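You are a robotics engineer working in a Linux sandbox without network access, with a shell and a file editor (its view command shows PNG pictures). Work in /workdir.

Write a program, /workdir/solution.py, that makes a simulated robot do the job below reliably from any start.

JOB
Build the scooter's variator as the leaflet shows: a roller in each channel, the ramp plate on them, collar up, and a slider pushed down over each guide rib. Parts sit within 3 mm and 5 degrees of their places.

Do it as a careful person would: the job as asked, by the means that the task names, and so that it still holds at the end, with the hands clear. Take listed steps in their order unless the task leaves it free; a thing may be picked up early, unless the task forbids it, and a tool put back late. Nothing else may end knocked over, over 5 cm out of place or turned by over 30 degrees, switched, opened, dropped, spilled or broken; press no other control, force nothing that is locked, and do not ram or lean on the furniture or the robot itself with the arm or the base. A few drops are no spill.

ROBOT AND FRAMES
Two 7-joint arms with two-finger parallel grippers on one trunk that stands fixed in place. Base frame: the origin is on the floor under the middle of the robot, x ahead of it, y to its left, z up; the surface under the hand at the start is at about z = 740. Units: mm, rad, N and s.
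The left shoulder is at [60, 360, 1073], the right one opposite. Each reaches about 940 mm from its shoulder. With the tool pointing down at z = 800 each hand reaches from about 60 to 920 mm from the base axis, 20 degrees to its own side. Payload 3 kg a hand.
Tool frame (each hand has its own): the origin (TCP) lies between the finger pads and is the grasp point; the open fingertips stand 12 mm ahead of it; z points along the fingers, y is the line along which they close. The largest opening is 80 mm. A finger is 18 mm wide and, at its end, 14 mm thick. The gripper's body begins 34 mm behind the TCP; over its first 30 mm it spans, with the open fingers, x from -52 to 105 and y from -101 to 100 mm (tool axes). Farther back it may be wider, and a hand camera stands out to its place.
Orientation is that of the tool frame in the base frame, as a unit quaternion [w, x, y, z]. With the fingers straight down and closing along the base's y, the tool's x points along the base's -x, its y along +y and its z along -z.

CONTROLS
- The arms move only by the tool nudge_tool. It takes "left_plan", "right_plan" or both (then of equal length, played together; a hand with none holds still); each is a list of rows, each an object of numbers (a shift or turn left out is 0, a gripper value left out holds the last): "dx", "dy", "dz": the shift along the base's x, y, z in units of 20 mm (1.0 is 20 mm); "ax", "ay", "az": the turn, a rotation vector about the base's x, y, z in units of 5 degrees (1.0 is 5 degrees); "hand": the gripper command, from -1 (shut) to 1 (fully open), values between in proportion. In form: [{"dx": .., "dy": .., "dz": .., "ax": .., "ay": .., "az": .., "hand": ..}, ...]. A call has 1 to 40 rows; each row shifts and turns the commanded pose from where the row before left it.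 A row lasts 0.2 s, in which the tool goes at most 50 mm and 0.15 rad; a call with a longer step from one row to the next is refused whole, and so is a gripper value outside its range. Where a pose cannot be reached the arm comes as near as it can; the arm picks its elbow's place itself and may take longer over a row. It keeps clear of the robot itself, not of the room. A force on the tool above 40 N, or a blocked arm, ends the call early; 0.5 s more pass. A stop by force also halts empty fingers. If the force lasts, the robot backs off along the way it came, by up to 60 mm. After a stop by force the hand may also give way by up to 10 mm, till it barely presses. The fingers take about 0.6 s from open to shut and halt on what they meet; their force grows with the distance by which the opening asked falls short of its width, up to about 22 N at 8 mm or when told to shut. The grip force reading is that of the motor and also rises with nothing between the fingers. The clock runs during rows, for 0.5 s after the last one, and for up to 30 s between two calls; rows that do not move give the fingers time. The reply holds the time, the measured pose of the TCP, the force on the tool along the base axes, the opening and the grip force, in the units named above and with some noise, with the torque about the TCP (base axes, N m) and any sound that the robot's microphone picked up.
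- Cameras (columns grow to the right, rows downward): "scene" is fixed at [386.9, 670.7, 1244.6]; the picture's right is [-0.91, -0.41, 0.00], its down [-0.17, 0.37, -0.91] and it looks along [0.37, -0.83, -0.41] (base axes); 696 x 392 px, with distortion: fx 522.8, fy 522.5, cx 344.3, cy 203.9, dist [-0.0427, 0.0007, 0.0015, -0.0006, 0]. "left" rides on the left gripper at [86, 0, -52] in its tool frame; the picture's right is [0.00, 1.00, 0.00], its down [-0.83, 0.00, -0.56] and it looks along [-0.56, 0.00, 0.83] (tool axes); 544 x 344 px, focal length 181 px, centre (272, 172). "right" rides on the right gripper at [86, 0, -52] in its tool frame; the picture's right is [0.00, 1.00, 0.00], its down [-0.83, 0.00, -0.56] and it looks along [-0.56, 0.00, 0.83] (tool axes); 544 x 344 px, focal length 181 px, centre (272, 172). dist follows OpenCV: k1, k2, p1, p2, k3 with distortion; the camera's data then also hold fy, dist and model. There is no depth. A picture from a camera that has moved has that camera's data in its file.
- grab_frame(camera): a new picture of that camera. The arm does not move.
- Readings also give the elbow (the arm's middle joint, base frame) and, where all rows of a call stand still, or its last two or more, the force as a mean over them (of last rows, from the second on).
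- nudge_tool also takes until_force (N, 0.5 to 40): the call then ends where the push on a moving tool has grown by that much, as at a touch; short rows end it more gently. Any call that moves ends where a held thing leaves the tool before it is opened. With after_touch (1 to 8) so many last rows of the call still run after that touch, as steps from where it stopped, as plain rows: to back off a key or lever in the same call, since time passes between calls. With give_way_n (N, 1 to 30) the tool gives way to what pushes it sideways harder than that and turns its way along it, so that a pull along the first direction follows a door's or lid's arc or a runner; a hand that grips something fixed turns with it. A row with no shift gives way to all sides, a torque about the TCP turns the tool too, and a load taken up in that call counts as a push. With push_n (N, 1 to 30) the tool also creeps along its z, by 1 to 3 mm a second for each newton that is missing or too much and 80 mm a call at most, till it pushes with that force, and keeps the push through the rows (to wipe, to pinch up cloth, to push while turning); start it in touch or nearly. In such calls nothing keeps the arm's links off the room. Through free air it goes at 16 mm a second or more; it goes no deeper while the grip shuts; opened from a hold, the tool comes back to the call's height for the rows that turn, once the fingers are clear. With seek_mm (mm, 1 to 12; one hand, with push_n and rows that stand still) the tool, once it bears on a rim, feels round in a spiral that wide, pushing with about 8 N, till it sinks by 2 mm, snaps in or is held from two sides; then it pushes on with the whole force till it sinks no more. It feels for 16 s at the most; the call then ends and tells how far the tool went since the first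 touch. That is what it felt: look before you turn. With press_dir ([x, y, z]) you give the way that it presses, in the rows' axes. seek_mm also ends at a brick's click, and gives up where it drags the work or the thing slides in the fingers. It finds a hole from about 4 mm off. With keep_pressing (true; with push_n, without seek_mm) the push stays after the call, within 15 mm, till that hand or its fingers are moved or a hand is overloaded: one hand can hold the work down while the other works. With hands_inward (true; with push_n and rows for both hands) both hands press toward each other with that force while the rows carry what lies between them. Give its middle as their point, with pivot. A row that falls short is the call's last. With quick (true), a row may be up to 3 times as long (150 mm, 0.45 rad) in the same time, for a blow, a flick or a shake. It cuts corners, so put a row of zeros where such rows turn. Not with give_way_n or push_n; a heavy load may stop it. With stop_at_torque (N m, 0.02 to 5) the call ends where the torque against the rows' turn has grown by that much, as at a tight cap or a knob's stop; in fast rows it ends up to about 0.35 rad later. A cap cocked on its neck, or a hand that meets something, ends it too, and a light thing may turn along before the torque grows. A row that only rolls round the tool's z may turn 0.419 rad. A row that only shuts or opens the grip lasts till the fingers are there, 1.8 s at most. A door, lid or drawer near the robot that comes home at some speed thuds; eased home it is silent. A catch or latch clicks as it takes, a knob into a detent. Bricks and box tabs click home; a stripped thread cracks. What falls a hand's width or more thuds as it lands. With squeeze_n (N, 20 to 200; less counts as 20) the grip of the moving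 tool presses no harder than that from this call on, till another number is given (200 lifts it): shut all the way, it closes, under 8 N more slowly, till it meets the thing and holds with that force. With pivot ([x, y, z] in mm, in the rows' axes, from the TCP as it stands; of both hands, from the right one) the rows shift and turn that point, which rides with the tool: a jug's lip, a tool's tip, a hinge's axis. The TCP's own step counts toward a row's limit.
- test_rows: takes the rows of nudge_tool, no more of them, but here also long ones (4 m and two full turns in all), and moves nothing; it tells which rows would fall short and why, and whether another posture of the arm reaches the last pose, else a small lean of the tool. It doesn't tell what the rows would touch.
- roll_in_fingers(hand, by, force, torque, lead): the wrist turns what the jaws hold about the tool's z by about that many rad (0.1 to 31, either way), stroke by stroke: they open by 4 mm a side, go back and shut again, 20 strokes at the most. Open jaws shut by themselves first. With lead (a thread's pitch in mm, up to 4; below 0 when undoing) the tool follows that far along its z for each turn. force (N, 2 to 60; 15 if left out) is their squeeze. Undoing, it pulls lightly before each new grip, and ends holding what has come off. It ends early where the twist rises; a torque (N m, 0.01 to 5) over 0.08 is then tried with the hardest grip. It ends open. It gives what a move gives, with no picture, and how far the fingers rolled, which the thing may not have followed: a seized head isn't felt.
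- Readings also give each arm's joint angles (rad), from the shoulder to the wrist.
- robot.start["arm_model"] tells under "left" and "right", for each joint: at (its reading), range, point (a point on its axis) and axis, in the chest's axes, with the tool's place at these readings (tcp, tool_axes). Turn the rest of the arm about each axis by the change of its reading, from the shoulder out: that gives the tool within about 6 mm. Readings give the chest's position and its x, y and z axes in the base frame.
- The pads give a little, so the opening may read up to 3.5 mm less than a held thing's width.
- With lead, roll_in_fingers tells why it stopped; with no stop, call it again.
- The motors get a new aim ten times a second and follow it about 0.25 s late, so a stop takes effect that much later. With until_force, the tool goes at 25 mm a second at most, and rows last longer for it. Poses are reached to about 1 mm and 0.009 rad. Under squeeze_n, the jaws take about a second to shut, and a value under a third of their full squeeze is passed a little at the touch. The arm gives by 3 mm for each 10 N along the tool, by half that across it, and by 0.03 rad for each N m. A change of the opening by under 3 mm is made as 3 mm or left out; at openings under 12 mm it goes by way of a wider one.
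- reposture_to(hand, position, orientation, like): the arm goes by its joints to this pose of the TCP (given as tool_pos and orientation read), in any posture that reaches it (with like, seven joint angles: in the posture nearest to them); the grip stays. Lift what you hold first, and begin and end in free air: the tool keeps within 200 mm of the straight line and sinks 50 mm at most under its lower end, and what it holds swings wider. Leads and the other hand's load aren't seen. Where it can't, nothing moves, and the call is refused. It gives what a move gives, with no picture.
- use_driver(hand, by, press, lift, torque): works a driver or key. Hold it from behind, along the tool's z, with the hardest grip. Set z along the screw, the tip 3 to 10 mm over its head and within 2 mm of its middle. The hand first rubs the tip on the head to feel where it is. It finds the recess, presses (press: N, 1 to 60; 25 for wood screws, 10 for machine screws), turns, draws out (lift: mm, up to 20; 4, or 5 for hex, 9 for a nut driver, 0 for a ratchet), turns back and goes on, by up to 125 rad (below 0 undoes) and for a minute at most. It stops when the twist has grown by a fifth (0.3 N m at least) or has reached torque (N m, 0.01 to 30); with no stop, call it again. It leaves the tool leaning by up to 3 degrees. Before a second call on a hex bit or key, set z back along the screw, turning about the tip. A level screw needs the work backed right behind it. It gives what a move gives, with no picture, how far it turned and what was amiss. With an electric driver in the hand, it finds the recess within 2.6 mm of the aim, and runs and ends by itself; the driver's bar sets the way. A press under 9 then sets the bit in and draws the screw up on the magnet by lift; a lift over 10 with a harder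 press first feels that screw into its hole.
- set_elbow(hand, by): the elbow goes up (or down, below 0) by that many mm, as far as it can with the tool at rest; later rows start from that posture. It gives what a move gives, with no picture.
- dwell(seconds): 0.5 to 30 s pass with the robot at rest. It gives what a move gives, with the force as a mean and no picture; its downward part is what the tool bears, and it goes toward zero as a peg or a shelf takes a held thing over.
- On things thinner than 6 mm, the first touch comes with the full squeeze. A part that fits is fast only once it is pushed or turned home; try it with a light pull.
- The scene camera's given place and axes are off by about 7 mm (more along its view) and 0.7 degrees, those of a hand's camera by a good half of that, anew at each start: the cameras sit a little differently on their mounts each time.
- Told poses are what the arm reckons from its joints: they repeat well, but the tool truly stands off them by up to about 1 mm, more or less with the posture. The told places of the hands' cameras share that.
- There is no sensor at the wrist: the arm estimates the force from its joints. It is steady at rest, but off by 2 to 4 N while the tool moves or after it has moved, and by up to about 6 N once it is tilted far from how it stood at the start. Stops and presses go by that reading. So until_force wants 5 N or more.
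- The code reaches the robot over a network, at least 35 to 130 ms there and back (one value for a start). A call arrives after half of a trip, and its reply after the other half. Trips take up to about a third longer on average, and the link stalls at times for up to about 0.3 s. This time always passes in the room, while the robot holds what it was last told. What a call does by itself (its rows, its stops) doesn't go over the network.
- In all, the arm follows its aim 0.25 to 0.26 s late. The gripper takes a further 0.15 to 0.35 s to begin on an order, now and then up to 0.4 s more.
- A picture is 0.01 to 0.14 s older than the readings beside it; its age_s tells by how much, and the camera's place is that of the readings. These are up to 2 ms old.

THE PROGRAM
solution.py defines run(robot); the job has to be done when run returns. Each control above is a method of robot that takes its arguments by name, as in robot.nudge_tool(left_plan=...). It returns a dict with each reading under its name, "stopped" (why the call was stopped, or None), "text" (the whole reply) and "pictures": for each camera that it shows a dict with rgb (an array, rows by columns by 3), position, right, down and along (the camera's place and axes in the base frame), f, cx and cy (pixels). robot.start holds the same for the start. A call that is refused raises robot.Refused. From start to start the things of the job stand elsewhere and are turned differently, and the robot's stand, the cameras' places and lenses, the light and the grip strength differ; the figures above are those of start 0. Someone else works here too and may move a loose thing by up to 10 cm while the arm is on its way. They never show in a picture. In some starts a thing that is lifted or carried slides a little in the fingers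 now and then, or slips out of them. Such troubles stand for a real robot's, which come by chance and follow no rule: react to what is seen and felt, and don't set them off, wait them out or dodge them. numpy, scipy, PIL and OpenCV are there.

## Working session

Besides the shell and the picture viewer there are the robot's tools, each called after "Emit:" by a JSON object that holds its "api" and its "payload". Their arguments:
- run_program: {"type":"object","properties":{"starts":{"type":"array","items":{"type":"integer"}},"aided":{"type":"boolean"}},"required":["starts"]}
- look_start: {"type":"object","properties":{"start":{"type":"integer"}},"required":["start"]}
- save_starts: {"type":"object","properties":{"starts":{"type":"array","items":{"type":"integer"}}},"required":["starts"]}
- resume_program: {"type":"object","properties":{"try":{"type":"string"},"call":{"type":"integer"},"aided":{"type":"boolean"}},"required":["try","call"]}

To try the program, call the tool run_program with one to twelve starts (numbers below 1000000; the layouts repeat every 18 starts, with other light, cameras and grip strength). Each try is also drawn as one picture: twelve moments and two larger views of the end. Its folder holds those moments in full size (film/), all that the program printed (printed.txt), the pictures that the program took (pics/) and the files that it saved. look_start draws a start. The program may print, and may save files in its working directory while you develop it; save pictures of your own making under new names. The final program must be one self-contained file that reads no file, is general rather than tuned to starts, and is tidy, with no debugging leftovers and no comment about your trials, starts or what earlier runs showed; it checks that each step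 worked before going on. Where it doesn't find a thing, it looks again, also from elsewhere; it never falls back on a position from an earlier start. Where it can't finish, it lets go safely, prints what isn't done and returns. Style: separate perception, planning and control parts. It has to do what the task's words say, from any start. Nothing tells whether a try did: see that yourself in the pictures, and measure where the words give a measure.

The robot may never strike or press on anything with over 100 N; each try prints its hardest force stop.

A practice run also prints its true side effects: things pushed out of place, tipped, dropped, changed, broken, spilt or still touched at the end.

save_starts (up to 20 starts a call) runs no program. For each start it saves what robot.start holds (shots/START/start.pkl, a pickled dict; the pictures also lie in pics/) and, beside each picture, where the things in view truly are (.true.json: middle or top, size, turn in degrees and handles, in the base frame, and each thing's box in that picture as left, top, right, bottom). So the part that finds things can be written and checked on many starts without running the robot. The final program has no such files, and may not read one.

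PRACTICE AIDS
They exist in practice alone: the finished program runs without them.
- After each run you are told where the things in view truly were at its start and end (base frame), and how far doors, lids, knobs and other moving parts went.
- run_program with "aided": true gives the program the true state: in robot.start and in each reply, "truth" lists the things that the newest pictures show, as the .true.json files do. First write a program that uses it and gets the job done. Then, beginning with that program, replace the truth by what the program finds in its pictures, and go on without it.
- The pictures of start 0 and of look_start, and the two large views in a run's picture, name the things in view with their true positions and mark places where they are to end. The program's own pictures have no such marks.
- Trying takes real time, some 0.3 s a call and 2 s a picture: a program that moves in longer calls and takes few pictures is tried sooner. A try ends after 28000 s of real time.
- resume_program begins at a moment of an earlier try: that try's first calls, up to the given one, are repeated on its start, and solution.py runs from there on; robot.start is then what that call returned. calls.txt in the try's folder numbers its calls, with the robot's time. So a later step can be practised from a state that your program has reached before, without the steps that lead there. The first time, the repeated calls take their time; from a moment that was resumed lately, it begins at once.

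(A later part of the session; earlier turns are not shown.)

View /workdir/pics/a.png

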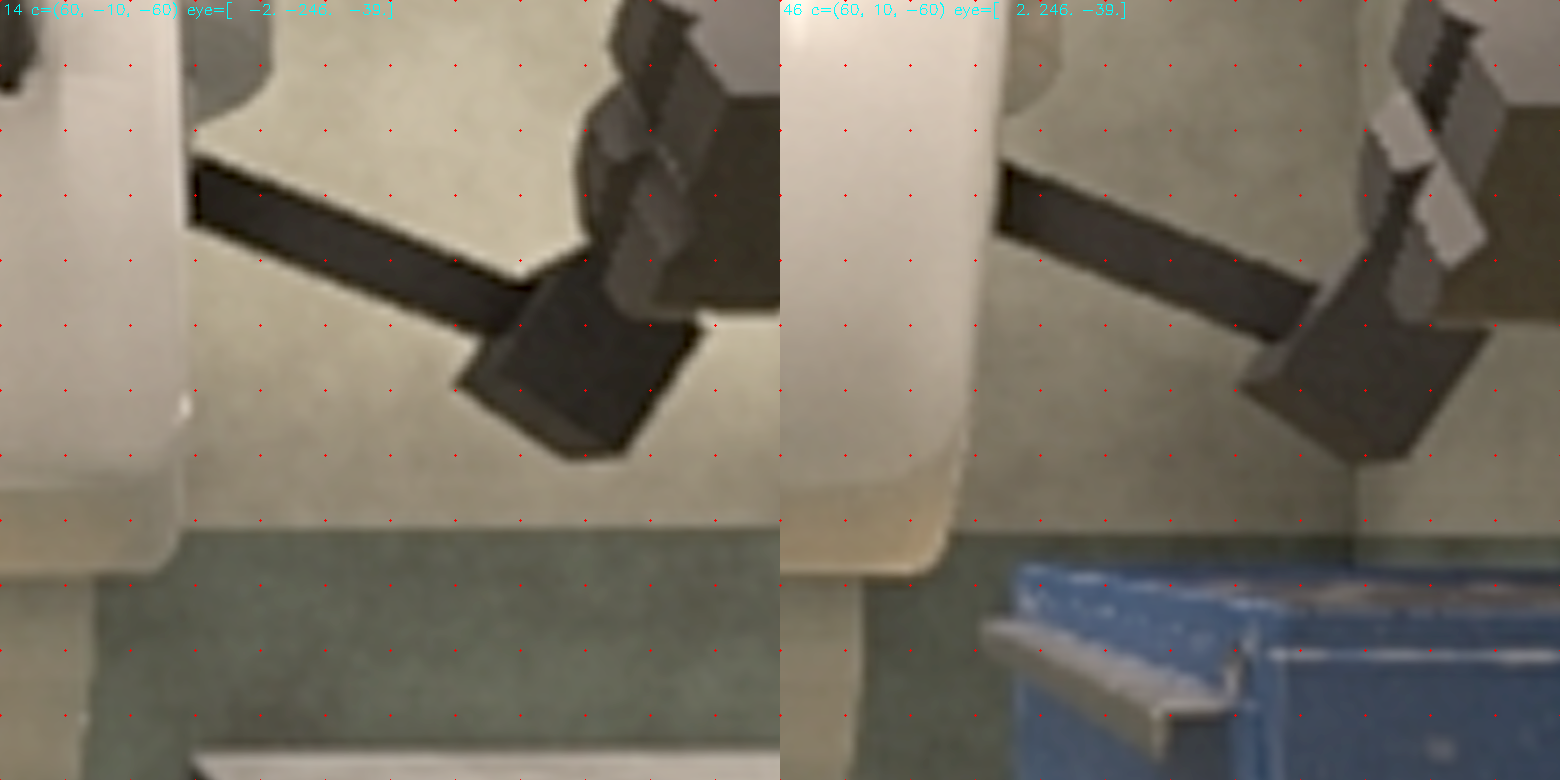

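```bash
cd /workdir; ls; ls src dev; wc -l src/*; cat src/00_head.py src/10_shapes.py
```

```text
dev
pics
runs
shots
solution.py
src
start0
dev:
ba.py
ba2.py
base.py
e1.py
e2.py
e3.py
e4.py
e5.py
e6.py
e7.py
e8.py
e9.py
efit.py
fitf.py
fitf2.py
fitp.py
fitp2.py
fitq.py
fits.py
geo.py
hook.py
lib.py
mont.py
pul.pkl
pul2.pkl
rect.py
t.py
t10.py
t11.py
t12.py
t13.py
t2.py
t3.py
t4.py
t5.py
t6.py
t7.py
t8.py
t9.py
v.py

src:
00_head.py
10_shapes.py
20_vision.py
30_finding.py
40_scene.py
50_planning.py
55_routes.py
70_control.py
   84 src/00_head.py
  232 src/10_shapes.py
  203 src/20_vision.py
  102 src/30_finding.py
  190 src/40_scene.py
  211 src/50_planning.py
  170 src/55_routes.py
   91 src/70_control.py
 1283 total
"""Builds a scooter's variator: six rollers, the ramp plate and three guide sliders.

The file has five parts: the shapes of things, perception, planning, control, and the job.
Lengths are in mm and angles in degrees; a pose is a 4 x 4 matrix in the robot's base frame.
"""
import functools
import itertools
from dataclasses import dataclass

import cv2
import numpy as np
from scipy.optimize import linear_sum_assignment
from scipy.spatial import ConvexHull
from scipy.spatial.transform import Rotation

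SIDES = ("left", "right")
UP = np.array([0.0, 0.0, 1.0])


class Setback(Exception):
    """A step did not work; the job takes stock and tries again."""


def turn(axis, degrees):
    """The pose that turns about "x", "y" or "z"."""
    out = np.eye(4)
    out[:3, :3] = Rotation.from_euler(axis, degrees, degrees=True).as_matrix()
    return out


def shift(x=0.0, y=0.0, z=0.0):
    out = np.eye(4)
    out[:3, 3] = x, y, z
    return out


def inverse(pose):
    out = np.zeros_like(pose)
    out[..., :3, :3] = np.swapaxes(pose[..., :3, :3], -1, -2)
    out[..., :3, 3] = -np.einsum("...ji,...j->...i", pose[..., :3, :3], pose[..., :3, 3])
    out[..., 3, 3] = 1
    return out


def apply(pose, points):
    return np.asarray(points, float) @ pose[:3, :3].T + pose[:3, 3]


def moved_to(pose, position):
    out = pose.copy()
    out[:3, 3] = position
    return out


def twisted(pose, rotation_vector):
    """The pose turned about its own origin by a rotation vector (rad, base axes)."""
    out = pose.copy()
    out[:3, :3] = Rotation.from_rotvec(rotation_vector).as_matrix() @ pose[:3, :3]
    return out


def rotation_between(start, end):
    return Rotation.from_matrix(end[:3, :3] @ start[:3, :3].T).as_rotvec()


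def unit(vectors):
    return vectors / (np.linalg.norm(vectors, axis=-1, keepdims=True) + 1e-12)


def angle_between(a, b):
    return np.degrees(np.arccos(np.clip(unit(a) @ unit(b), -1, 1)))


def yaw_of(pose):
    return np.degrees(np.arctan2(pose[1, 0], pose[0, 0]))


def wrapped(angle, period=360.0):
    return (angle + period / 2) % period - period / 2


def apart(a, b):
    """The level distance between two points."""
    return float(np.hypot(a[0] - b[0], a[1] - b[1]))


# --------------------------------------------------------------------------------------
# Shapes
# --------------------------------------------------------------------------------------

def ring_points(radius, z, count=24, start=0.0, end=360.0):
    angles = np.radians(np.linspace(start, end, count, endpoint=end - start < 360))
    return np.stack([radius * np.cos(angles), radius * np.sin(angles), np.full(count, z)], 1)


def box_corners(xs, ys, zs):
    return np.array(list(itertools.product(xs, ys, zs)), float)


def ball_around(points):
    middle = (points.min(0) + points.max(0)) / 2
    return np.append(middle, np.sqrt(np.sum((points - middle) ** 2, 1).max()))


class Shape:
    """A thing's edges, as sample points with directions, and its bulk, as convex solids."""

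    def __init__(self, spacing):
        self.spacing = spacing
        self.points, self.directions, self.lengths = np.zeros((0, 3)), np.zeros((0, 3)), np.zeros(0)
        self.corners, self.planes, self.balls = [], [], np.zeros((0, 4))

    def _add(self, points, directions, length):
        self.points = np.vstack([self.points, points])
        self.directions = np.vstack([self.directions, directions])
        self.lengths = np.append(self.lengths, np.full(len(points), length / len(points)))

    def add_lines(self, *corners, at=np.eye(4)):
        corners = apply(at, corners)
        for a, b in zip(corners, corners[1:]):
            length = np.linalg.norm(b - a)
            count = max(1, round(length / self.spacing))
            self._add(a + np.outer((np.arange(count) + 0.7) / (count + 0.4), b - a),
                      np.tile(unit(b - a), (count, 1)), length)

    def add_arc(self, radius, z, start=0.0, end=360.0, at=np.eye(4)):
        length = radius * np.radians(end - start)
        points = ring_points(radius, z, max(3, round(length / self.spacing)), start, end)
        self._add(apply(at, points), unit(np.cross(UP, points)) @ at[:3, :3].T, length)

    def add_solid(self, corners, at=np.eye(4)):
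        corners = apply(at, corners)
        self.corners.append(corners)
        self.planes.append(np.unique(np.round(ConvexHull(corners).equations, 5), axis=0))
        self.balls = np.vstack([self.balls, ball_around(corners)])

    def add_cylinder(self, radius, bottom, top, at=np.eye(4)):
        self.add_solid(np.vstack([ring_points(radius, bottom), ring_points(radius, top)]), at)

    def edges(self, eye):
        return self.points, self.directions, self.lengths

    def blocks(self, points, eye, skin=0.25):
        """Which lines of sight, from the eye to these points, pass through the bulk."""
        blocked = np.zeros(len(points), bool)
        ball = ball_around(points)
        sight, offsets = eye - ball[:3], self.balls[:, :3] - ball[:3]
        offsets = offsets - np.outer(np.clip(offsets @ sight / (sight @ sight), 0, 1), sight)
        for planes in itertools.compress(self.planes, np.hypot.reduce(offsets, 1) < self.balls[:, 3] + ball[3] + 1):
            depth = points @ planes[:, :3].T + planes[:, 3] + skin
            slope = (eye - points) @ planes[:, :3].T + 1e-9
            crossing = -depth / slope
            blocked |= np.where(slope < 0, crossing, 0).max(1) < np.where(slope > 0, crossing, 1).min(1)
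        return blocked


class RollerShape(Shape):
    """A cylinder along y, whose outline depends on where it is seen from."""

    def __init__(self):
        super().__init__(1.8)
        lying = turn("x", 90)
        for s in (-1, 1):
            self.add_arc(ROLLER_RADIUS - 0.2, s * (ROLLER_LENGTH / 2 - 0.3), at=lying)
            self.add_arc(ROLLER_CORE, s * (ROLLER_LENGTH / 2 - 0.1), at=lying)
        self.add_cylinder(ROLLER_RADIUS - 0.2, 0.2 - ROLLER_LENGTH / 2, ROLLER_LENGTH / 2 - 0.2, lying)

    def edges(self, eye):
        flank = np.arctan2(eye[2], eye[0]) + np.array([-1, 1]) * np.arccos(
            min(1.0, ROLLER_RADIUS / (np.hypot(eye[0], eye[2]) + 1e-6)))
        points = [(ROLLER_RADIUS * np.cos(a), y, ROLLER_RADIUS * np.sin(a))
                  for a in flank for y in np.linspace(-5.4, 5.4, 7)]
        return (np.vstack([self.points, points]), np.vstack([self.directions, [(0, 1, 0)] * 14]),
                np.append(self.lengths, [2.0] * 14))


# The pulley's origin is on its axis, level with the board; its ribs are at 0, 120 and 240 degrees.
CHANNEL_FLOOR, CHANNEL_TOP, CHANNEL_HALF_WIDTH = 34.7, 43.55, 7.7
HUB_TOP, RIM_TOP, POST_TOP, RIB_TOP = 49.4, 55.0, 66.0, 67.0
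PULLEY_RADIUS, RIM_INSIDE, RIM_OUTSIDE = 54.2, 46.1, 50.05
ROLLER_RADIUS, ROLLER_LENGTH, ROLLER_CORE = 9.0, 14.0, 6.6
PLATE_RADIUS, PLATE_THICKNESS, COLLAR_RADIUS, COLLAR_TOP = 45.1, 3.0, 14.05, 14.6
BOARD_SIZE, BOARD_THICKNESS = (540.0, 300.0), 14.0
CRADLE_HEIGHT, PLATE_STAND_HEIGHT = 14.0, 10.0
PLATE_SEAT = CHANNEL_FLOOR + 2 * ROLLER_RADIUS
ROLLER_SEATS = [turn("z", a) @ shift(26.4, 0, CHANNEL_FLOOR + ROLLER_RADIUS) for a in range(30, 360, 60)]
SLIDER_SEATS = [turn("z", a) @ shift(38.3, 0, PLATE_SEAT + PLATE_THICKNESS) for a in (0, 120, 240)]


def pulley_shape():
    shape = Shape(3.0)
    for radius, z in ((RIM_OUTSIDE, RIM_TOP), (RIM_INSIDE, RIM_TOP), (PULLEY_RADIUS, 32.8),
                      (16.9, HUB_TOP), (12.75, HUB_TOP), (5.0, POST_TOP), (7.0, POST_TOP - 2.1)):
        shape.add_arc(radius, z)
    shape.add_cylinder(PULLEY_RADIUS, 30, 32.8)
    shape.add_cylinder(RIM_OUTSIDE, 22, CHANNEL_FLOOR)
    shape.add_cylinder(16.9, 22, HUB_TOP)
    shape.add_solid(np.vstack([ring_points(7, 40), ring_points(7, POST_TOP - 2.1), ring_points(5, POST_TOP)]))
    for start in range(0, 360, 15):
        shape.add_solid(np.vstack([ring_points(r, z, 2, start - 1, start + 16)
                                   for r in (RIM_INSIDE + 0.3, RIM_OUTSIDE) for z in (30, RIM_TOP)]))
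    for angle in range(30, 360, 60):
        at, half = turn("z", angle), CHANNEL_HALF_WIDTH
        for y in (-half, half):
            shape.add_lines((17, y, CHANNEL_TOP), (38, y, CHANNEL_TOP), at=at)
            shape.add_lines((17, y, CHANNEL_FLOOR), (30.15, y, CHANNEL_FLOOR), (45.5, y, 47.6), at=at)
        shape.add_lines((30.15, -half, CHANNEL_FLOOR), (30.15, half, CHANNEL_FLOOR), at=at)
        shape.add_arc(RIM_INSIDE, 48.0, angle - 7, angle + 7)
        shape.add_arc(RIM_INSIDE, CHANNEL_TOP, angle + 13, angle + 47)
        shape.add_solid(box_corners((30.15, 46), (-half, half), [CHANNEL_FLOOR]).tolist()
                        + [(46, -half, 48), (46, half, 48)], at)
        shape.add_solid([(x, y, z) for x, y in ((2 * half, 0), (45.7, -17.5), (45.7, 17.5))
                         for z in (30, CHANNEL_TOP)], turn("z", angle + 30))
    for angle in (0, 120, 240):
        at = turn("z", angle)
        for s in (-1, 1):
            shape.add_lines((39.1, 2.05 * s, CHANNEL_TOP), (39.1, 2.05 * s, 61.5), (39.1, 0.68 * s, RIB_TOP),
                            (47.1, 0.68 * s, RIB_TOP), (47.1, 2.05 * s, 61.5), (47.1, 2.05 * s, RIM_TOP), at=at)
        shape.add_solid(np.vstack([box_corners((39.1, 47.1), (-2.05, 2.05), (40, 61.5)),
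                                   box_corners((39.1, 47.1), (-0.68, 0.68), [RIB_TOP])]), at)
    return shape


def plate_shape():
    """The origin is in the middle of the underside; the notches are at 0, 120 and 240 degrees."""
    shape, top = Shape(2.0), PLATE_THICKNESS
    for radius, z in ((COLLAR_RADIUS, COLLAR_TOP), (7.5, COLLAR_TOP), (COLLAR_RADIUS, 4.4)):
        shape.add_arc(radius, z)
    shape.add_cylinder(COLLAR_RADIUS, 0, COLLAR_TOP)
    for angle in (0, 120, 240):
        at = turn("z", angle)
        shape.add_arc(PLATE_RADIUS, top, angle + 11, angle + 109)
        shape.add_lines((44.4, -6.65, top), (33.45, -6.65, top), (33.45, 6.65, top), (44.4, 6.65, top), at=at)
        shape.add_solid(box_corners((0, 33.45), (-7.5, 7.5), (0, top)), at)
        shape.add_solid(np.vstack([np.vstack([ring_points(PLATE_RADIUS, z, 12, 8.5, 111.5), (3.84, 6.65, z)])
                                   for z in (0, top)]), at)
    return shape


def slider_shape():
    """The origin is in the middle; the wide head is up and the slot opens toward x."""
    def outline(back, half, z):
        return [(back, -half, z), (6, -half, z), (6, -2.5, z), (0.2, -2.5, z),
                (0.2, 2.5, z), (6, 2.5, z), (6, half, z), (back, half, z), (back, -half, z)]

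    shape = Shape(1.5)
    top, neck = outline(-6, 8.45, 8.5), outline(-6, 8.45, -0.1)
    foot, ankle, sole = outline(-4, 6, -0.1), outline(-4, 6, -6.1), outline(-2.5, 4.3, -8.5)
    shape.add_lines(*top)
    shape.add_lines(*sole)
    shape.add_lines(neck[6], neck[7], neck[0], neck[1])
    for i in (1, 6):
        shape.add_lines(neck[i], foot[i])
    for i in (0, 1, 6, 7):
        shape.add_lines(top[i], neck[i])
        shape.add_lines(foot[i], ankle[i], sole[i])
    for i in (2, 3, 4, 5):
        shape.add_lines(top[i], sole[i])
    for i, s in ((3, -1), (4, 1)):
        shape.add_lines(top[i], (0.2, 8.45 * s, 8.5), (0.2, 8.45 * s, -0.1))
    shape.add_solid(box_corners((-6, 0.2), (-8.45, 8.45), (-0.1, 8.5)))
    shape.add_solid(np.vstack([box_corners((-4, 0.2), (-6, 6), (-6.1, 8)),
                               box_corners((-2.5, 0.2), (-4.3, 4.3), [-8.5])]))
    for s in (-1, 1):
        shape.add_solid(box_corners((-6, 6), (2.5 * s, 8.45 * s), (-0.1, 8.5)))
        shape.add_solid(np.vstack([box_corners((-4, 6), (2.5 * s, 6 * s), (-6.1, 8)),
                                   box_corners((-2.5, 6), (2.5 * s, 4.3 * s), [-8.5])]))
    return shape


def board_shape():
    """The origin is in the middle of the top face, which carries three pegs."""
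    shape, (x, y) = Shape(10.0), np.array(BOARD_SIZE) / 2
    shape.add_lines((-x, -y, 0), (x, -y, 0), (x, y, 0), (-x, y, 0), (-x, -y, 0))
    shape.add_solid(box_corners((-x, x), (-y, y), (-BOARD_THICKNESS, 0)))
    for at in (shift(105, -61.2) @ turn("z", 90), shift(164, -65), shift(211, -65)):
        shape.add_solid(box_corners((-4.2, 4.2), (-2, 2), (0, 9)), at)
    return shape


def cradle_shape():
    """The block that a roller rests on, in the frame of that roller."""
    shape = Shape(2.0)
    shape.add_solid(box_corners((-9.8, 9.8), (-6, 6), (-CRADLE_HEIGHT, -6)))
    return shape


FINGER_LINES = (((8.3, 0.5, 9.5), (8.3, 13.5, 9.71)), ((8.5, 14.45, 9.0), (8.7, 14.53, -5.5)),
                ((8.5, 9.6, 9.0), (8.7, 9.44, -5.4)), ((-8.7, 0.4, -5.65), (-8.7, 8.5, -6.08)),
                ((8.9, 15.51, -6.12), (10.4, 25.48, -23.32), (10.4, 25.23, -33.7)),
                ((-8.7, 7.83, -6.2), (-10.2, 16.57, -21.14), (-10.4, 11.7, -24.4), (-10.4, 11.7, -28.5)),
                ((8.9, 8.05, -6.43), (10.4, 17.46, -23.07)),
                ((10.4, 16.5, -23.35), (10.4, 11.6, -23.3), (10.4, 11.43, -33.7)))


def finger_shape(gap):
    """Both fingers, in the tool frame."""
    shape = Shape(2.0)
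    for s in (-1, 1):
        at = shift(y=s * gap / 2) @ np.diag([1.0, s, 1, 1])
        for line in FINGER_LINES:
            shape.add_lines(*line, at=at)
        shape.add_solid(np.vstack([box_corners((-8.8, 8.8), (0, 14.6), (-6, 9.5)),
                                   box_corners((-6, 6), (0, 14.6), [12])]), at)
        shape.add_solid(np.vstack([box_corners((-9, 9), (8, 15.5), [-6]),
                                   box_corners((-10.5, 10.5), (11.5, 25.5), (-23, -40))]), at)
    return shape


PULLEY, PLATE, ROLLER, SLIDER = pulley_shape(), plate_shape(), RollerShape(), slider_shape()
BOARD, CRADLE = board_shape(), cradle_shape()

# The ways a part can rest on a level surface: its turn, and the height of its origin.
SLIDER_RESTS = [shift(z=8.5), shift(z=6) @ turn("y", -90), shift(z=6) @ turn("y", 90),
                shift(z=8.5) @ turn("x", 90), shift(z=8.5) @ turn("x", -90), shift(z=8.5) @ turn("x", 180)]
ROLLER_RESTS = [shift(z=ROLLER_RADIUS), shift(z=ROLLER_LENGTH / 2) @ turn("x", 90)]
```

```bash
cd /workdir; cat src/20_vision.py src/30_finding.py
```

```text
# --------------------------------------------------------------------------------------
# Perception: cameras and the fitting of shapes to pictures
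# --------------------------------------------------------------------------------------

NOMINAL_MOUNT = shift(86.4, 0, -52.4) @ turn("y", -34.27) @ turn("z", 90)
HAND_ROW = 326
FIXED = 1e-3


class View:
    """A picture of a hand camera, with the tool's pose and the opening at that moment."""

    def __init__(self, picture, tool, gap, mount):
        self.rgb = np.asarray(picture["rgb"])
        self.smooth = cv2.GaussianBlur(self.rgb.astype(np.float32), (0, 0), 0.6)
        self.focal, self.centre = picture["f"], np.array([picture["cx"], picture["cy"]])
        self.tool, self.gap, self.mount = tool, gap, mount
        self.fingers = finger_shape(gap)

    @property
    def camera(self):
        return self.tool @ self.mount

    @property
    def eye(self):
        return self.camera[:3, 3]

    def project(self, points):
        local = apply(inverse(self.camera), points)
        return self.centre + self.focal * local[..., :2] / np.maximum(local[..., 2:], 1e-3)

    def rays(self, pixels):
        flat = (np.asarray(pixels, float) - self.centre) / self.focal
        return np.concatenate([flat, np.ones_like(flat[..., :1])], -1) @ self.camera[:3, :3].T

    def on_level(self, pixels, z):
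        """Where the rays through these pixels meet the height z."""
        rays = self.rays(pixels)
        return self.eye + rays * (z - self.eye[2]) / np.minimum(rays[..., 2:], -1e-6)

    def inside(self, pixels, border=3):
        return ((pixels[..., 0] > border) & (pixels[..., 0] < self.rgb.shape[1] - border)
                & (pixels[..., 1] > border) & (pixels[..., 1] < HAND_ROW))

    def hidden(self, points, blockers):
        """Which points lie outside the picture, or behind the fingers or a (shape, pose) of blockers."""
        out = ~self.inside(self.project(points))
        for shape, pose in [(self.fingers, self.tool), *blockers]:
            back = inverse(pose)
            out |= shape.blocks(apply(back, points), apply(back, self.eye), skin=-0.6)
        return out

    def cover(self, things, grow=0):
        """The pixels that these (shape, pose) pairs fill."""
        mask = np.zeros(self.rgb.shape[:2], np.uint8)
        for shape, pose in things:
            for corners in shape.corners:
                corners = apply(pose, corners)
                if ((corners - self.eye) @ self.camera[:3, 2]).min() > 5:
                    outline = cv2.convexHull(np.int32((self.project(corners) - 0.5) * 16))
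                    cv2.fillConvexPoly(mask, outline, 1, shift=4)
        return cv2.dilate(mask, np.ones((2 * grow + 1,) * 2, np.uint8)) > 0

    def clear(self, things=(), grow=2):
        """The pixels that show neither the hand nor these things."""
        mask = ~self.cover([(self.fingers, self.tool), *things], grow)
        mask[HAND_ROW:] = False
        return mask


def sample(image, pixels, interpolation=cv2.INTER_LINEAR):
    pixels = np.clip(pixels - 0.5, -9999, 9999).astype(np.float32)
    return cv2.remap(image, pixels[..., 0], pixels[..., 1], interpolation)


def seen_edges(view, shape, pose, blockers=()):
    """The shape's visible edge points: places, pixels, normals in the picture, lengths in pixels."""
    eye = apply(inverse(pose), view.eye)
    points, directions, lengths = shape.edges(eye)
    places = apply(pose, points)
    if blockers is None:
        keep = view.inside(view.project(places))
    else:
        keep = ~shape.blocks(points, eye) & ~view.hidden(places, blockers)
    places, directions = places[keep], directions[keep] @ pose[:3, :3].T
    pixels = view.project(places)
    along = (view.project(places + 0.05 * directions) - pixels) / 0.05
    return places, pixels, unit(along[:, ::-1] * [-1, 1]), lengths[keep] * np.linalg.norm(along, axis=1)


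def edge_profiles(view, pixels, normals, span):
    """The strength of the colour step along each normal, in quarter pixels."""
    steps = np.arange(-span - 0.75, span + 0.76, 0.25)
    line = pixels[:, None] + steps[:, None] * normals[:, None]
    across = normals[:, None, ::-1] * [-1, 1]
    colours = sum(sample(view.smooth, line + k * across, cv2.INTER_CUBIC) for k in (-0.8, 0, 0.8)) / 3
    return steps[2:-2], np.linalg.norm(colours[:, 4:] - colours[:, :-4], axis=2) / np.sqrt(3)


def nearest_edges(view, pixels, normals, span):
    """How far along each normal the likeliest edge lies, and how much to trust it (0 to 1)."""
    steps, strength = edge_profiles(view, pixels, normals, span)
    middle = strength[:, 1:-1]
    peaks = (middle >= strength[:, 2:]) & (middle > strength[:, :-2])
    merit = peaks * np.sqrt(middle) * np.exp(-0.5 * (steps[1:-1] / (0.6 * span)) ** 2)
    best, rows = merit.argmax(1) + 1, np.arange(len(pixels))
    before, peak, after = (strength[rows, best + k] for k in (-1, 0, 1))
    fine = np.clip(0.125 * (before - after) / (before - 2 * peak + after - 1e-9), -0.25, 0.25)
    return steps[best] + fine, (merit.max(1) > 0) * np.clip((peak - 2.5) / 9.0, 0, 1)


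@dataclass
class Fit:
    pose: np.ndarray
    support: float      # the share of the visible edges that the pictures bear out
    length: float       # the length of those edges in pixels

    @property
    def merit(self):
        """Edges that are borne out count for a pose, and missing ones against it."""
        return self.length * (1 - 0.35 / max(self.support, 1e-3))


def fit_shape(shape, guess, views, freedom, spans=(4, 3, 2, 1.5, 1.5), blockers=(), frame=np.eye(4),
              start=None):
    """Moves a shape till its edges lie on those in the pictures.

    freedom tells how far it may well be from the guess: three shifts along, and three turns about,
    the axes of frame. With blockers None, nothing counts as hidden.
    """
    pose = guess if start is None else start
    axes = frame[:3, :3]
    stiffness = 1 / np.r_[freedom[:3], np.radians(freedom[3:])] ** 2
    support = length = 0.0
    for span in spans:
        slopes, misses, trusts, lengths = [], [], [], []
        for view in views:
            places, pixels, normals, sizes = seen_edges(view, shape, pose, blockers)
            if not len(places):
                continue
            miss, trust = nearest_edges(view, pixels, normals, span)
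            camera = view.camera[:3, :3]
            local = np.c_[view.focal * normals, -np.sum(normals * (pixels - view.centre), 1)]
            slope = (local / ((places - view.eye) @ camera[:, 2:])) @ camera.T
            slopes.append(np.c_[slope @ axes, np.cross(places - pose[:3, 3], slope) @ axes])
            misses.append(miss)
            trusts.append(trust)
            lengths.append(sizes)
        if not slopes:
            return Fit(pose, 0.0, 0.0)
        slope, miss, trust, sizes = map(np.concatenate, (slopes, misses, trusts, lengths))
        strayed = np.r_[(pose[:3, 3] - guess[:3, 3]) @ axes, rotation_between(guess, pose) @ axes]
        step = np.zeros(6)
        for _ in range(6):
            weight = trust * np.minimum(sizes / 3, 1) / 0.5 ** 2
            weight = weight / (1 + ((miss - slope @ step) / (0.25 * span)) ** 2)
            step = np.linalg.solve(slope.T @ (slope * weight[:, None]) + np.diag(stiffness),
                                   slope.T @ (weight * miss) - stiffness * strayed)
        pose = shift(*(axes @ step[:3])) @ twisted(pose, axes @ step[3:])
        length = float(np.sum(sizes * trust * np.exp(-0.5 * ((miss - slope @ step) / 0.6) ** 2)))
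        support = length / sizes.sum()
    return Fit(pose, support, length)


def search_shape(shape, guesses, views, reach, freedom, blockers=(), finalists=10):
    """The best fit among many guesses, each of which may be off by the reach across the level."""
    steps = np.linspace(-reach, reach, 2 * int(reach / 0.8) + 1)
    offsets = box_corners(steps, steps, [0])
    scores = np.zeros((len(guesses), len(offsets)))
    for view in views:
        across, down = (cv2.Sobel(view.smooth, -1, *order, scale=1 / 8) for order in ((1, 0), (0, 1)))
        tensor = np.dstack([(a * b).mean(-1) for a, b in ((across, across), (across, down), (down, down))])
        tensor = cv2.GaussianBlur(tensor, (0, 0), 1.0)
        for score, guess in zip(scores, guesses):
            places, pixels, normals, sizes = seen_edges(view, shape, guess, blockers)
            if len(places):
                slides = view.project(guess[:3, 3] + offsets) - view.project(guess[:3, 3])
                xx, xy, yy = np.moveaxis(sample(tensor, pixels + slides[:, None]), -1, 0)
                (c, s) = normals.T
                lead = (xx - yy) * (c * c - s * s) + 4 * xy * c * s
                score += (np.clip(np.sqrt(np.maximum(lead, 0)) / 6, 0, 1) - 0.35) @ sizes
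    fits = [fit_shape(shape, shift(*offsets[scores[i].argmax()]) @ guesses[i], views, freedom, (3, 2, 1.5, 1.5), blockers)
            for i in np.argsort(-scores.max(1))[:finalists]]
    return sorted(fits, key=lambda fit: -fit.merit)


def calibrate_mount(views):
    """The camera's true pose in the tool frame, from how the fingers appear at one opening."""
    picture = dict(rgb=np.mean([v.rgb for v in views], 0), f=views[0].focal,
                   cx=views[0].centre[0], cy=views[0].centre[1])
    view = View(picture, np.eye(4), np.mean([v.gap for v in views]), NOMINAL_MOUNT)
    fingers = Shape(2.0)
    fingers.points = apply(inverse(NOMINAL_MOUNT), view.fingers.points)
    fingers.directions = view.fingers.directions @ NOMINAL_MOUNT[:3, :3]
    fingers.lengths = view.fingers.lengths
    fits = [fit_shape(fingers, NOMINAL_MOUNT, [view], (3, 3, 5, 0.5, 0.5, 0.8), (9, 6, 4, 3), None,
                      NOMINAL_MOUNT, NOMINAL_MOUNT @ shift(*offset))
            for offset in itertools.product((-2.5, 2.5), (-2.5, 2.5), (-5, 0, 5))]
    best = fit_shape(fingers, NOMINAL_MOUNT, [view], (3, 3, 5, 0.5, 0.5, 0.8), (3, 2, 1.5, 1.5), None,
                     NOMINAL_MOUNT, max(fits, key=lambda fit: fit.support).pose)
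    return NOMINAL_MOUNT @ inverse(best.pose) @ NOMINAL_MOUNT, best.support


# --------------------------------------------------------------------------------------
# Perception: finding things by colour in several pictures at once
# --------------------------------------------------------------------------------------

BENCH_HEIGHT = 740.0
WOOD_TONE = np.array([0.19, -0.36, 0.0])


def tones(view, board=None):
    """Per pixel the logarithms of red over green, blue over green and brightness, less the board's."""
    logs = np.log(view.smooth + 4)
    image = np.dstack([logs[..., 0] - logs[..., 1], logs[..., 2] - logs[..., 1], logs.mean(-1)])
    if board is not None:
        grid = box_corners(*(np.linspace(-0.48, 0.48, 25) * size for size in BOARD_SIZE), [0])
        pixels = view.project(apply(board, grid))
        found = image[tuple(pixels[view.inside(pixels)].astype(int).T[::-1])]
        found = found[np.linalg.norm((found - WOOD_TONE)[:, :2], axis=1) < 0.2]
        if len(found) > 10:
            return (image - np.median(found, 0)).astype(np.float32)
    return (image - WOOD_TONE - [0, 0, np.median(image[..., 2])]).astype(np.float32)


def ramp(values, zero, one):
    return np.clip((values - zero) / (one - zero), 0, 1)


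def near_tone(image, red, blue, spread):
    return ramp(np.hypot(image[..., 0] - red, image[..., 1] - blue), 1.5 * spread, spread)


def is_wood(image):
    return near_tone(image, 0, 0, 0.12)


def is_bench(image):
    return near_tone(image, -0.36, 0.13, 0.08)


def is_grey(image):
    return near_tone(image, -0.14, 0.29, 0.09)


def is_white(image):
    return is_grey(image) * ramp(image[..., 2], -0.1, 0.1)


def is_slate(image):
    return is_grey(image) * ramp(image[..., 2], -0.1, -0.3)


def is_gold(image):
    return ramp(image[..., 1], -0.2, -0.35) * ramp(image[..., 0], -0.35, -0.2)


def is_green(image):
    return ramp(image[..., 0], -0.42, -0.56) * ramp(image[..., 1], 0.2, 0.1)


def disc(radius):
    return cv2.getStructuringElement(cv2.MORPH_ELLIPSE, (2 * int(radius) + 1,) * 2)


class Overview:
    """Several views laid over each other on a level grid, where each votes on what is there."""

    CELL = 1.5

    def __init__(self, views, board, centre, half_size):
        self.views, self.images = views, [tones(view, board) for view in views]
        axes = [np.arange(c - half, c + half, self.CELL) for c, half in zip(centre, half_size)]
        self.places = np.stack(np.meshgrid(*axes, indexing="ij"), -1)

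    def vote(self, judge, height, things=()):
        """The mean verdict on the points at this height, of the views that show them past these things."""
        points = np.dstack([self.places, np.full(self.places.shape[:2], height)])
        total, weights = 0.0, 1e-3
        for view, image in zip(self.views, self.images):
            pixels = view.project(points)
            shown = sample(view.clear(things).astype(np.float32), pixels) * view.inside(pixels)
            weight = shown * (200 / np.linalg.norm(points - view.eye, axis=-1)) ** 2
            total, weights = total + weight * judge(sample(image, pixels)), weights + weight
        return (total / weights).astype(np.float32)

    def peaks(self, votes, size, least):
        """The places, best first, where a patch of that size gets at least that mean vote."""
        kernel = disc(size / 2 / self.CELL).astype(np.float32)
        merit = cv2.filter2D(votes, -1, kernel / kernel.sum())
        merit = cv2.GaussianBlur(merit, (0, 0), size / 8 / self.CELL)
        found = []
        while merit.max() >= least and len(found) < 20:
            best = np.unravel_index(merit.argmax(), merit.shape)
            found.append((self.places[best], float(merit[best])))
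            merit[np.linalg.norm(self.places - self.places[best], axis=-1) < size + 4] = 0
        return found

    def patches(self, mask):
        """The places in each connected part of the mask, the largest first."""
        count, labels = cv2.connectedComponents(mask.astype(np.uint8))
        sizes = np.bincount(labels.ravel())
        return [self.places[labels == i] for i in 1 + np.argsort(-sizes[1:])[:40]]
```

```bash
cd /workdir; cat src/40_scene.py
```

```text
# --------------------------------------------------------------------------------------
# Perception: the work place and the parts in it
# --------------------------------------------------------------------------------------

SHAPES = {"roller": ROLLER, "plate": PLATE, "slider": SLIDER}
SEATS = {"roller": ROLLER_SEATS, "plate": [shift(z=PLATE_SEAT)], "slider": SLIDER_SEATS}
RESTS = {"roller": ROLLER_RESTS + [shift(z=CRADLE_HEIGHT)], "slider": SLIDER_RESTS,
         "plate": [shift(z=PLATE_STAND_HEIGHT), np.eye(4)]}
YAWS = {"roller": range(0, 180, 15), "plate": range(0, 120, 8), "slider": range(0, 360, 10)}
# How a part shows from afar: its colour, the height and size of the patch, and the vote that it gets at least.
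LOOKS = {"plate": (is_gold, 13, 80, 0.3), "roller": (is_green, 12, 12, 0.35), "slider": (is_slate, 9, 14, 0.2)}
LEAST_SUPPORT = 0.3
LEAFLET_WIDTH, LEAFLET_DEPTH, LEAFLET_HEIGHT = 420.0, 180.0, 270.0


def block(corners, at=np.eye(4)):
    """A thing of which only the bulk matters."""
    shape = Shape(10.0)
    shape.add_solid(corners)
    return shape, at


def find_board(views):
    """The board's pose; its y points away from the robot."""
    level = BENCH_HEIGHT + BOARD_THICKNESS
    overview = Overview(views, None, (780, 0), (330, 560))
    wood = cv2.morphologyEx(np.uint8(overview.vote(is_wood, level) > 0.5), cv2.MORPH_OPEN, disc(4))
    for patch in overview.patches(wood)[:3]:
        centre, size, angle = cv2.minAreaRect(np.float32(patch))
        if np.abs(np.sort(size) - sorted(BOARD_SIZE)).max() < 40:
            yaw = wrapped(angle + 90 * (size[0] > size[1]), 180) - 90
            fit = fit_shape(BOARD, shift(*centre, level) @ turn("z", yaw), views,
                            (6, 6, 3, FIXED, FIXED, 2), (7, 5, 3, 2, 2))
            if fit.support > LEAST_SUPPORT:
                return fit.pose
    raise Setback("the board is not in sight")


def find_bench(overview, board):
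    """The bench, and walls that keep the hand from whatever stands beside it."""
    top = overview.vote(lambda layer: is_bench(layer) + is_wood(layer), board[2, 3] - BOARD_THICKNESS) > 0.5
    places = overview.patches(cv2.morphologyEx(np.uint8(top), cv2.MORPH_OPEN, disc(8)))[0]
    x, y, _ = apply(inverse(board), np.c_[places, np.zeros(len(places))]).T
    front, left, right = y.min() - 4, x.min() - 4, x.max() + 4
    return [block(box_corners((left, right), (front, 800), (-60, -BOARD_THICKNESS)), board),
            *(block(box_corners(xs, (front + 150, 800), (-60, 300)), board)
              for xs in ((left - 400, left - 100), (right + 100, right + 400)))]


def find_leaflet(overview, board):
    """The leaflet's stand, as a ramp that rises from its lower edge."""
    level = board[2, 3] - BOARD_THICKNESS
    behind = (overview.places - board[:2, 3]) @ board[:2, 1] > BOARD_SIZE[1] / 2
    white = (overview.vote(is_white, level, [(BOARD, board)]) > 0.6) & behind
    patches = [patch for patch in overview.patches(cv2.morphologyEx(np.uint8(white), cv2.MORPH_OPEN, disc(2)))
               if len(patch) > 300]
    if not patches:
        return []
    hull = cv2.approxPolyDP(cv2.convexHull(np.float32(np.vstack(patches))), 3, True)[:, 0]
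    start, end = max(zip(hull, np.roll(hull, -1, 0)), key=lambda edge: edge[0][1] - edge[1][1])
    length = apart(start, end)
    half = max(length, 2 * LEAFLET_WIDTH - length) / 2 + 10
    at = shift(*(start + end) / 2, level) @ turn("z", np.degrees(np.arctan2(*(end - start)[::-1])))
    return [block(np.vstack([box_corners((-half, half), (-4, 300), [0]),
                             box_corners((-half, half), (LEAFLET_DEPTH - 4, 300), [LEAFLET_HEIGHT])]), at)]


def find_pulley(overview, board):
    for place, _ in overview.peaks(overview.vote(is_grey, board[2, 3] + 45), 2 * RIM_OUTSIDE, 0.5):
        if on_board(board, place, 0):
            guesses = [shift(*place, board[2, 3]) @ turn("z", yaw) for yaw in range(0, 120, 8)]
            fit = search_shape(PULLEY, guesses, overview.views, 8, (3, 3, 2, FIXED, FIXED, 5), finalists=5)[0]
            if fit.support > LEAST_SUPPORT:
                return fit.pose
    raise Setback("the pulley is not in sight")


def on_board(board, places, margin):
    """Whether these places lie on the board, widened by the margin."""
    local = (np.asarray(places)[..., :2] - board[:2, 3]) @ board[:2, :2]
    return np.all(np.abs(local) < np.array(BOARD_SIZE) / 2 + margin, -1)


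def clearest_views(views, place, things, count=3):
    """The nearest views that show what is at this place past these things."""
    around = place + ring_points(6, 0, 8)
    return sorted(views, key=lambda view: np.linalg.norm(view.eye - place)
                  + 1000 * view.hidden(around, things).mean())[:count]


def locate(kind, place, views, board, things, reach=5.0):
    """The best fit of a part that rests, in any of its ways, on the board or the bench near that place."""
    floors = [board[2, 3]] * bool(on_board(board, place, 8))
    floors += [board[2, 3] - BOARD_THICKNESS] * (not on_board(board, place, -2))
    blockers = [(shape, pose) for shape, pose in things if apart(pose[:3, 3], place) < 150] + [(BOARD, board)]
    guesses = [shift(*place[:2], floor) @ turn("z", yaw) @ rest
               for floor in floors for rest in RESTS[kind] for yaw in YAWS[kind]]
    views = clearest_views(views, np.append(place[:2], floors[0] + 16), blockers)
    return search_shape(SHAPES[kind], guesses, views, reach, (2, 2, 0.5, FIXED, FIXED, 6), blockers,
                        finalists=16 if kind == "slider" else 8)[0]


@dataclass(eq=False)
class Part:
    kind: str
    pose: np.ndarray
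    exact: bool = False     # whether it has been seen from close by where it now lies


class Scene:
    """What is where: the furniture, the pulley with what is seated in it, and the loose parts."""

    def __init__(self, views):
        self.board = find_board(views)
        overview = Overview(views, self.board, self.board[:2, 3], (300, 560))
        self.pulley = find_pulley(overview, self.board)
        self.board[2, 3] = (self.board[2, 3] + self.pulley[2, 3]) / 2
        room = find_bench(overview, self.board) + find_leaflet(overview, self.board)
        heights = Terrain(room).height(overview.places, 8)
        self.open_places = (heights < self.board[2, 3]) * cv2.erode(np.uint8(heights > 0), disc(16))
        self.ground = Terrain(room + [(BOARD, self.board)])
        self.stands, self.loose, self.seated = [], [], {}

    def free_seats(self, kind):
        return [number for number in range(len(SEATS[kind])) if (kind, number) not in self.seated]

    def parts(self, kind):
        return [part for part in self.loose if part.kind == kind]

    def assembly(self):
        return [(PULLEY, self.pulley)] + [(SHAPES[kind], self.pulley @ pose) for (kind, _), pose in self.seated.items()]

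    def things(self, without=None):
        return self.assembly() + self.stands + [(SHAPES[part.kind], part.pose)
                                                for part in self.loose if part is not without]

    def terrain(self, without=None):
        return Terrain(self.things(without), self.ground)

    def free_cradles(self):
        return [pose for shape, pose in self.stands if shape is CRADLE
                and all(apart(pose[:3, 3], part.pose[:3, 3]) > 20 for part in self.loose)]

    def note_stand(self, part):
        """A roller or the plate that lies above the board shows where its stand is."""
        place, height = part.pose[:3, 3], part.pose[2, 3] - self.board[2, 3]
        if part.kind == "roller" and abs(height - CRADLE_HEIGHT) < 2:
            stand = CRADLE, part.pose
        elif part.kind == "plate" and abs(height - PLATE_STAND_HEIGHT) < 3:
            stand = block(np.vstack([ring_points(26, 0), ring_points(26, -PLATE_STAND_HEIGHT)]), part.pose)
        else:
            return
        self.stands = [other for other in self.stands if apart(other[1][:3, 3], place) > 15] + [stand]

    def find_loose(self, views):
        """Finds anew the parts that lie on the board and the bench."""
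        overview = Overview(views, self.board, self.board[:2, 3], (300, 560))
        level, self.loose = self.board[2, 3], []
        beside = self.open_places * (np.linalg.norm(overview.places - self.pulley[:2, 3], axis=-1) > RIM_INSIDE)
        for kind, (judge, height, size, least) in LOOKS.items():
            wanted = len(self.free_seats(kind))
            if not wanted:
                continue
            screens = self.assembly() + [(SHAPES[part.kind], part.pose) for part in self.loose]
            votes = np.maximum(overview.vote(judge, level + height, screens) * on_board(self.board, overview.places, 6),
                               overview.vote(judge, level + height - BOARD_THICKNESS, screens + [(BOARD, self.board)]))
            fits = [locate(kind, place, views, self.board, screens, max(5, size / 10))
                    for place, _ in overview.peaks(votes * beside, size, least)[:wanted + 3]]
            for fit in sorted(fits, key=lambda fit: -fit.merit):
                if fit.support > LEAST_SUPPORT and len(self.parts(kind)) < wanted and all(
                        apart(fit.pose[:3, 3], part.pose[:3, 3]) > 10 for part in self.loose):
                    self.loose.append(Part(kind, fit.pose))
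                    self.note_stand(self.loose[-1])

    def refine(self, part, views):
        """Fits a part anew in close views, and tells whether it is still there."""
        fit = locate(part.kind, part.pose[:3, 3], views, self.board, self.things(part), 6.0)
        if fit.support > LEAST_SUPPORT:
            part.pose, part.exact = fit.pose, True
            self.note_stand(part)
        return fit.support > LEAST_SUPPORT

    def refit_pulley(self, views, load=()):
        fit = fit_shape(PULLEY, self.pulley, views, (2, 2, 1.5, FIXED, FIXED, 3), (5, 4, 3, 2, 1.5, 1.5),
                        self.things()[1:] + list(load))
        if fit.support < LEAST_SUPPORT:
            raise Setback("the pulley is not where it was")
        self.pulley = fit.pose
```

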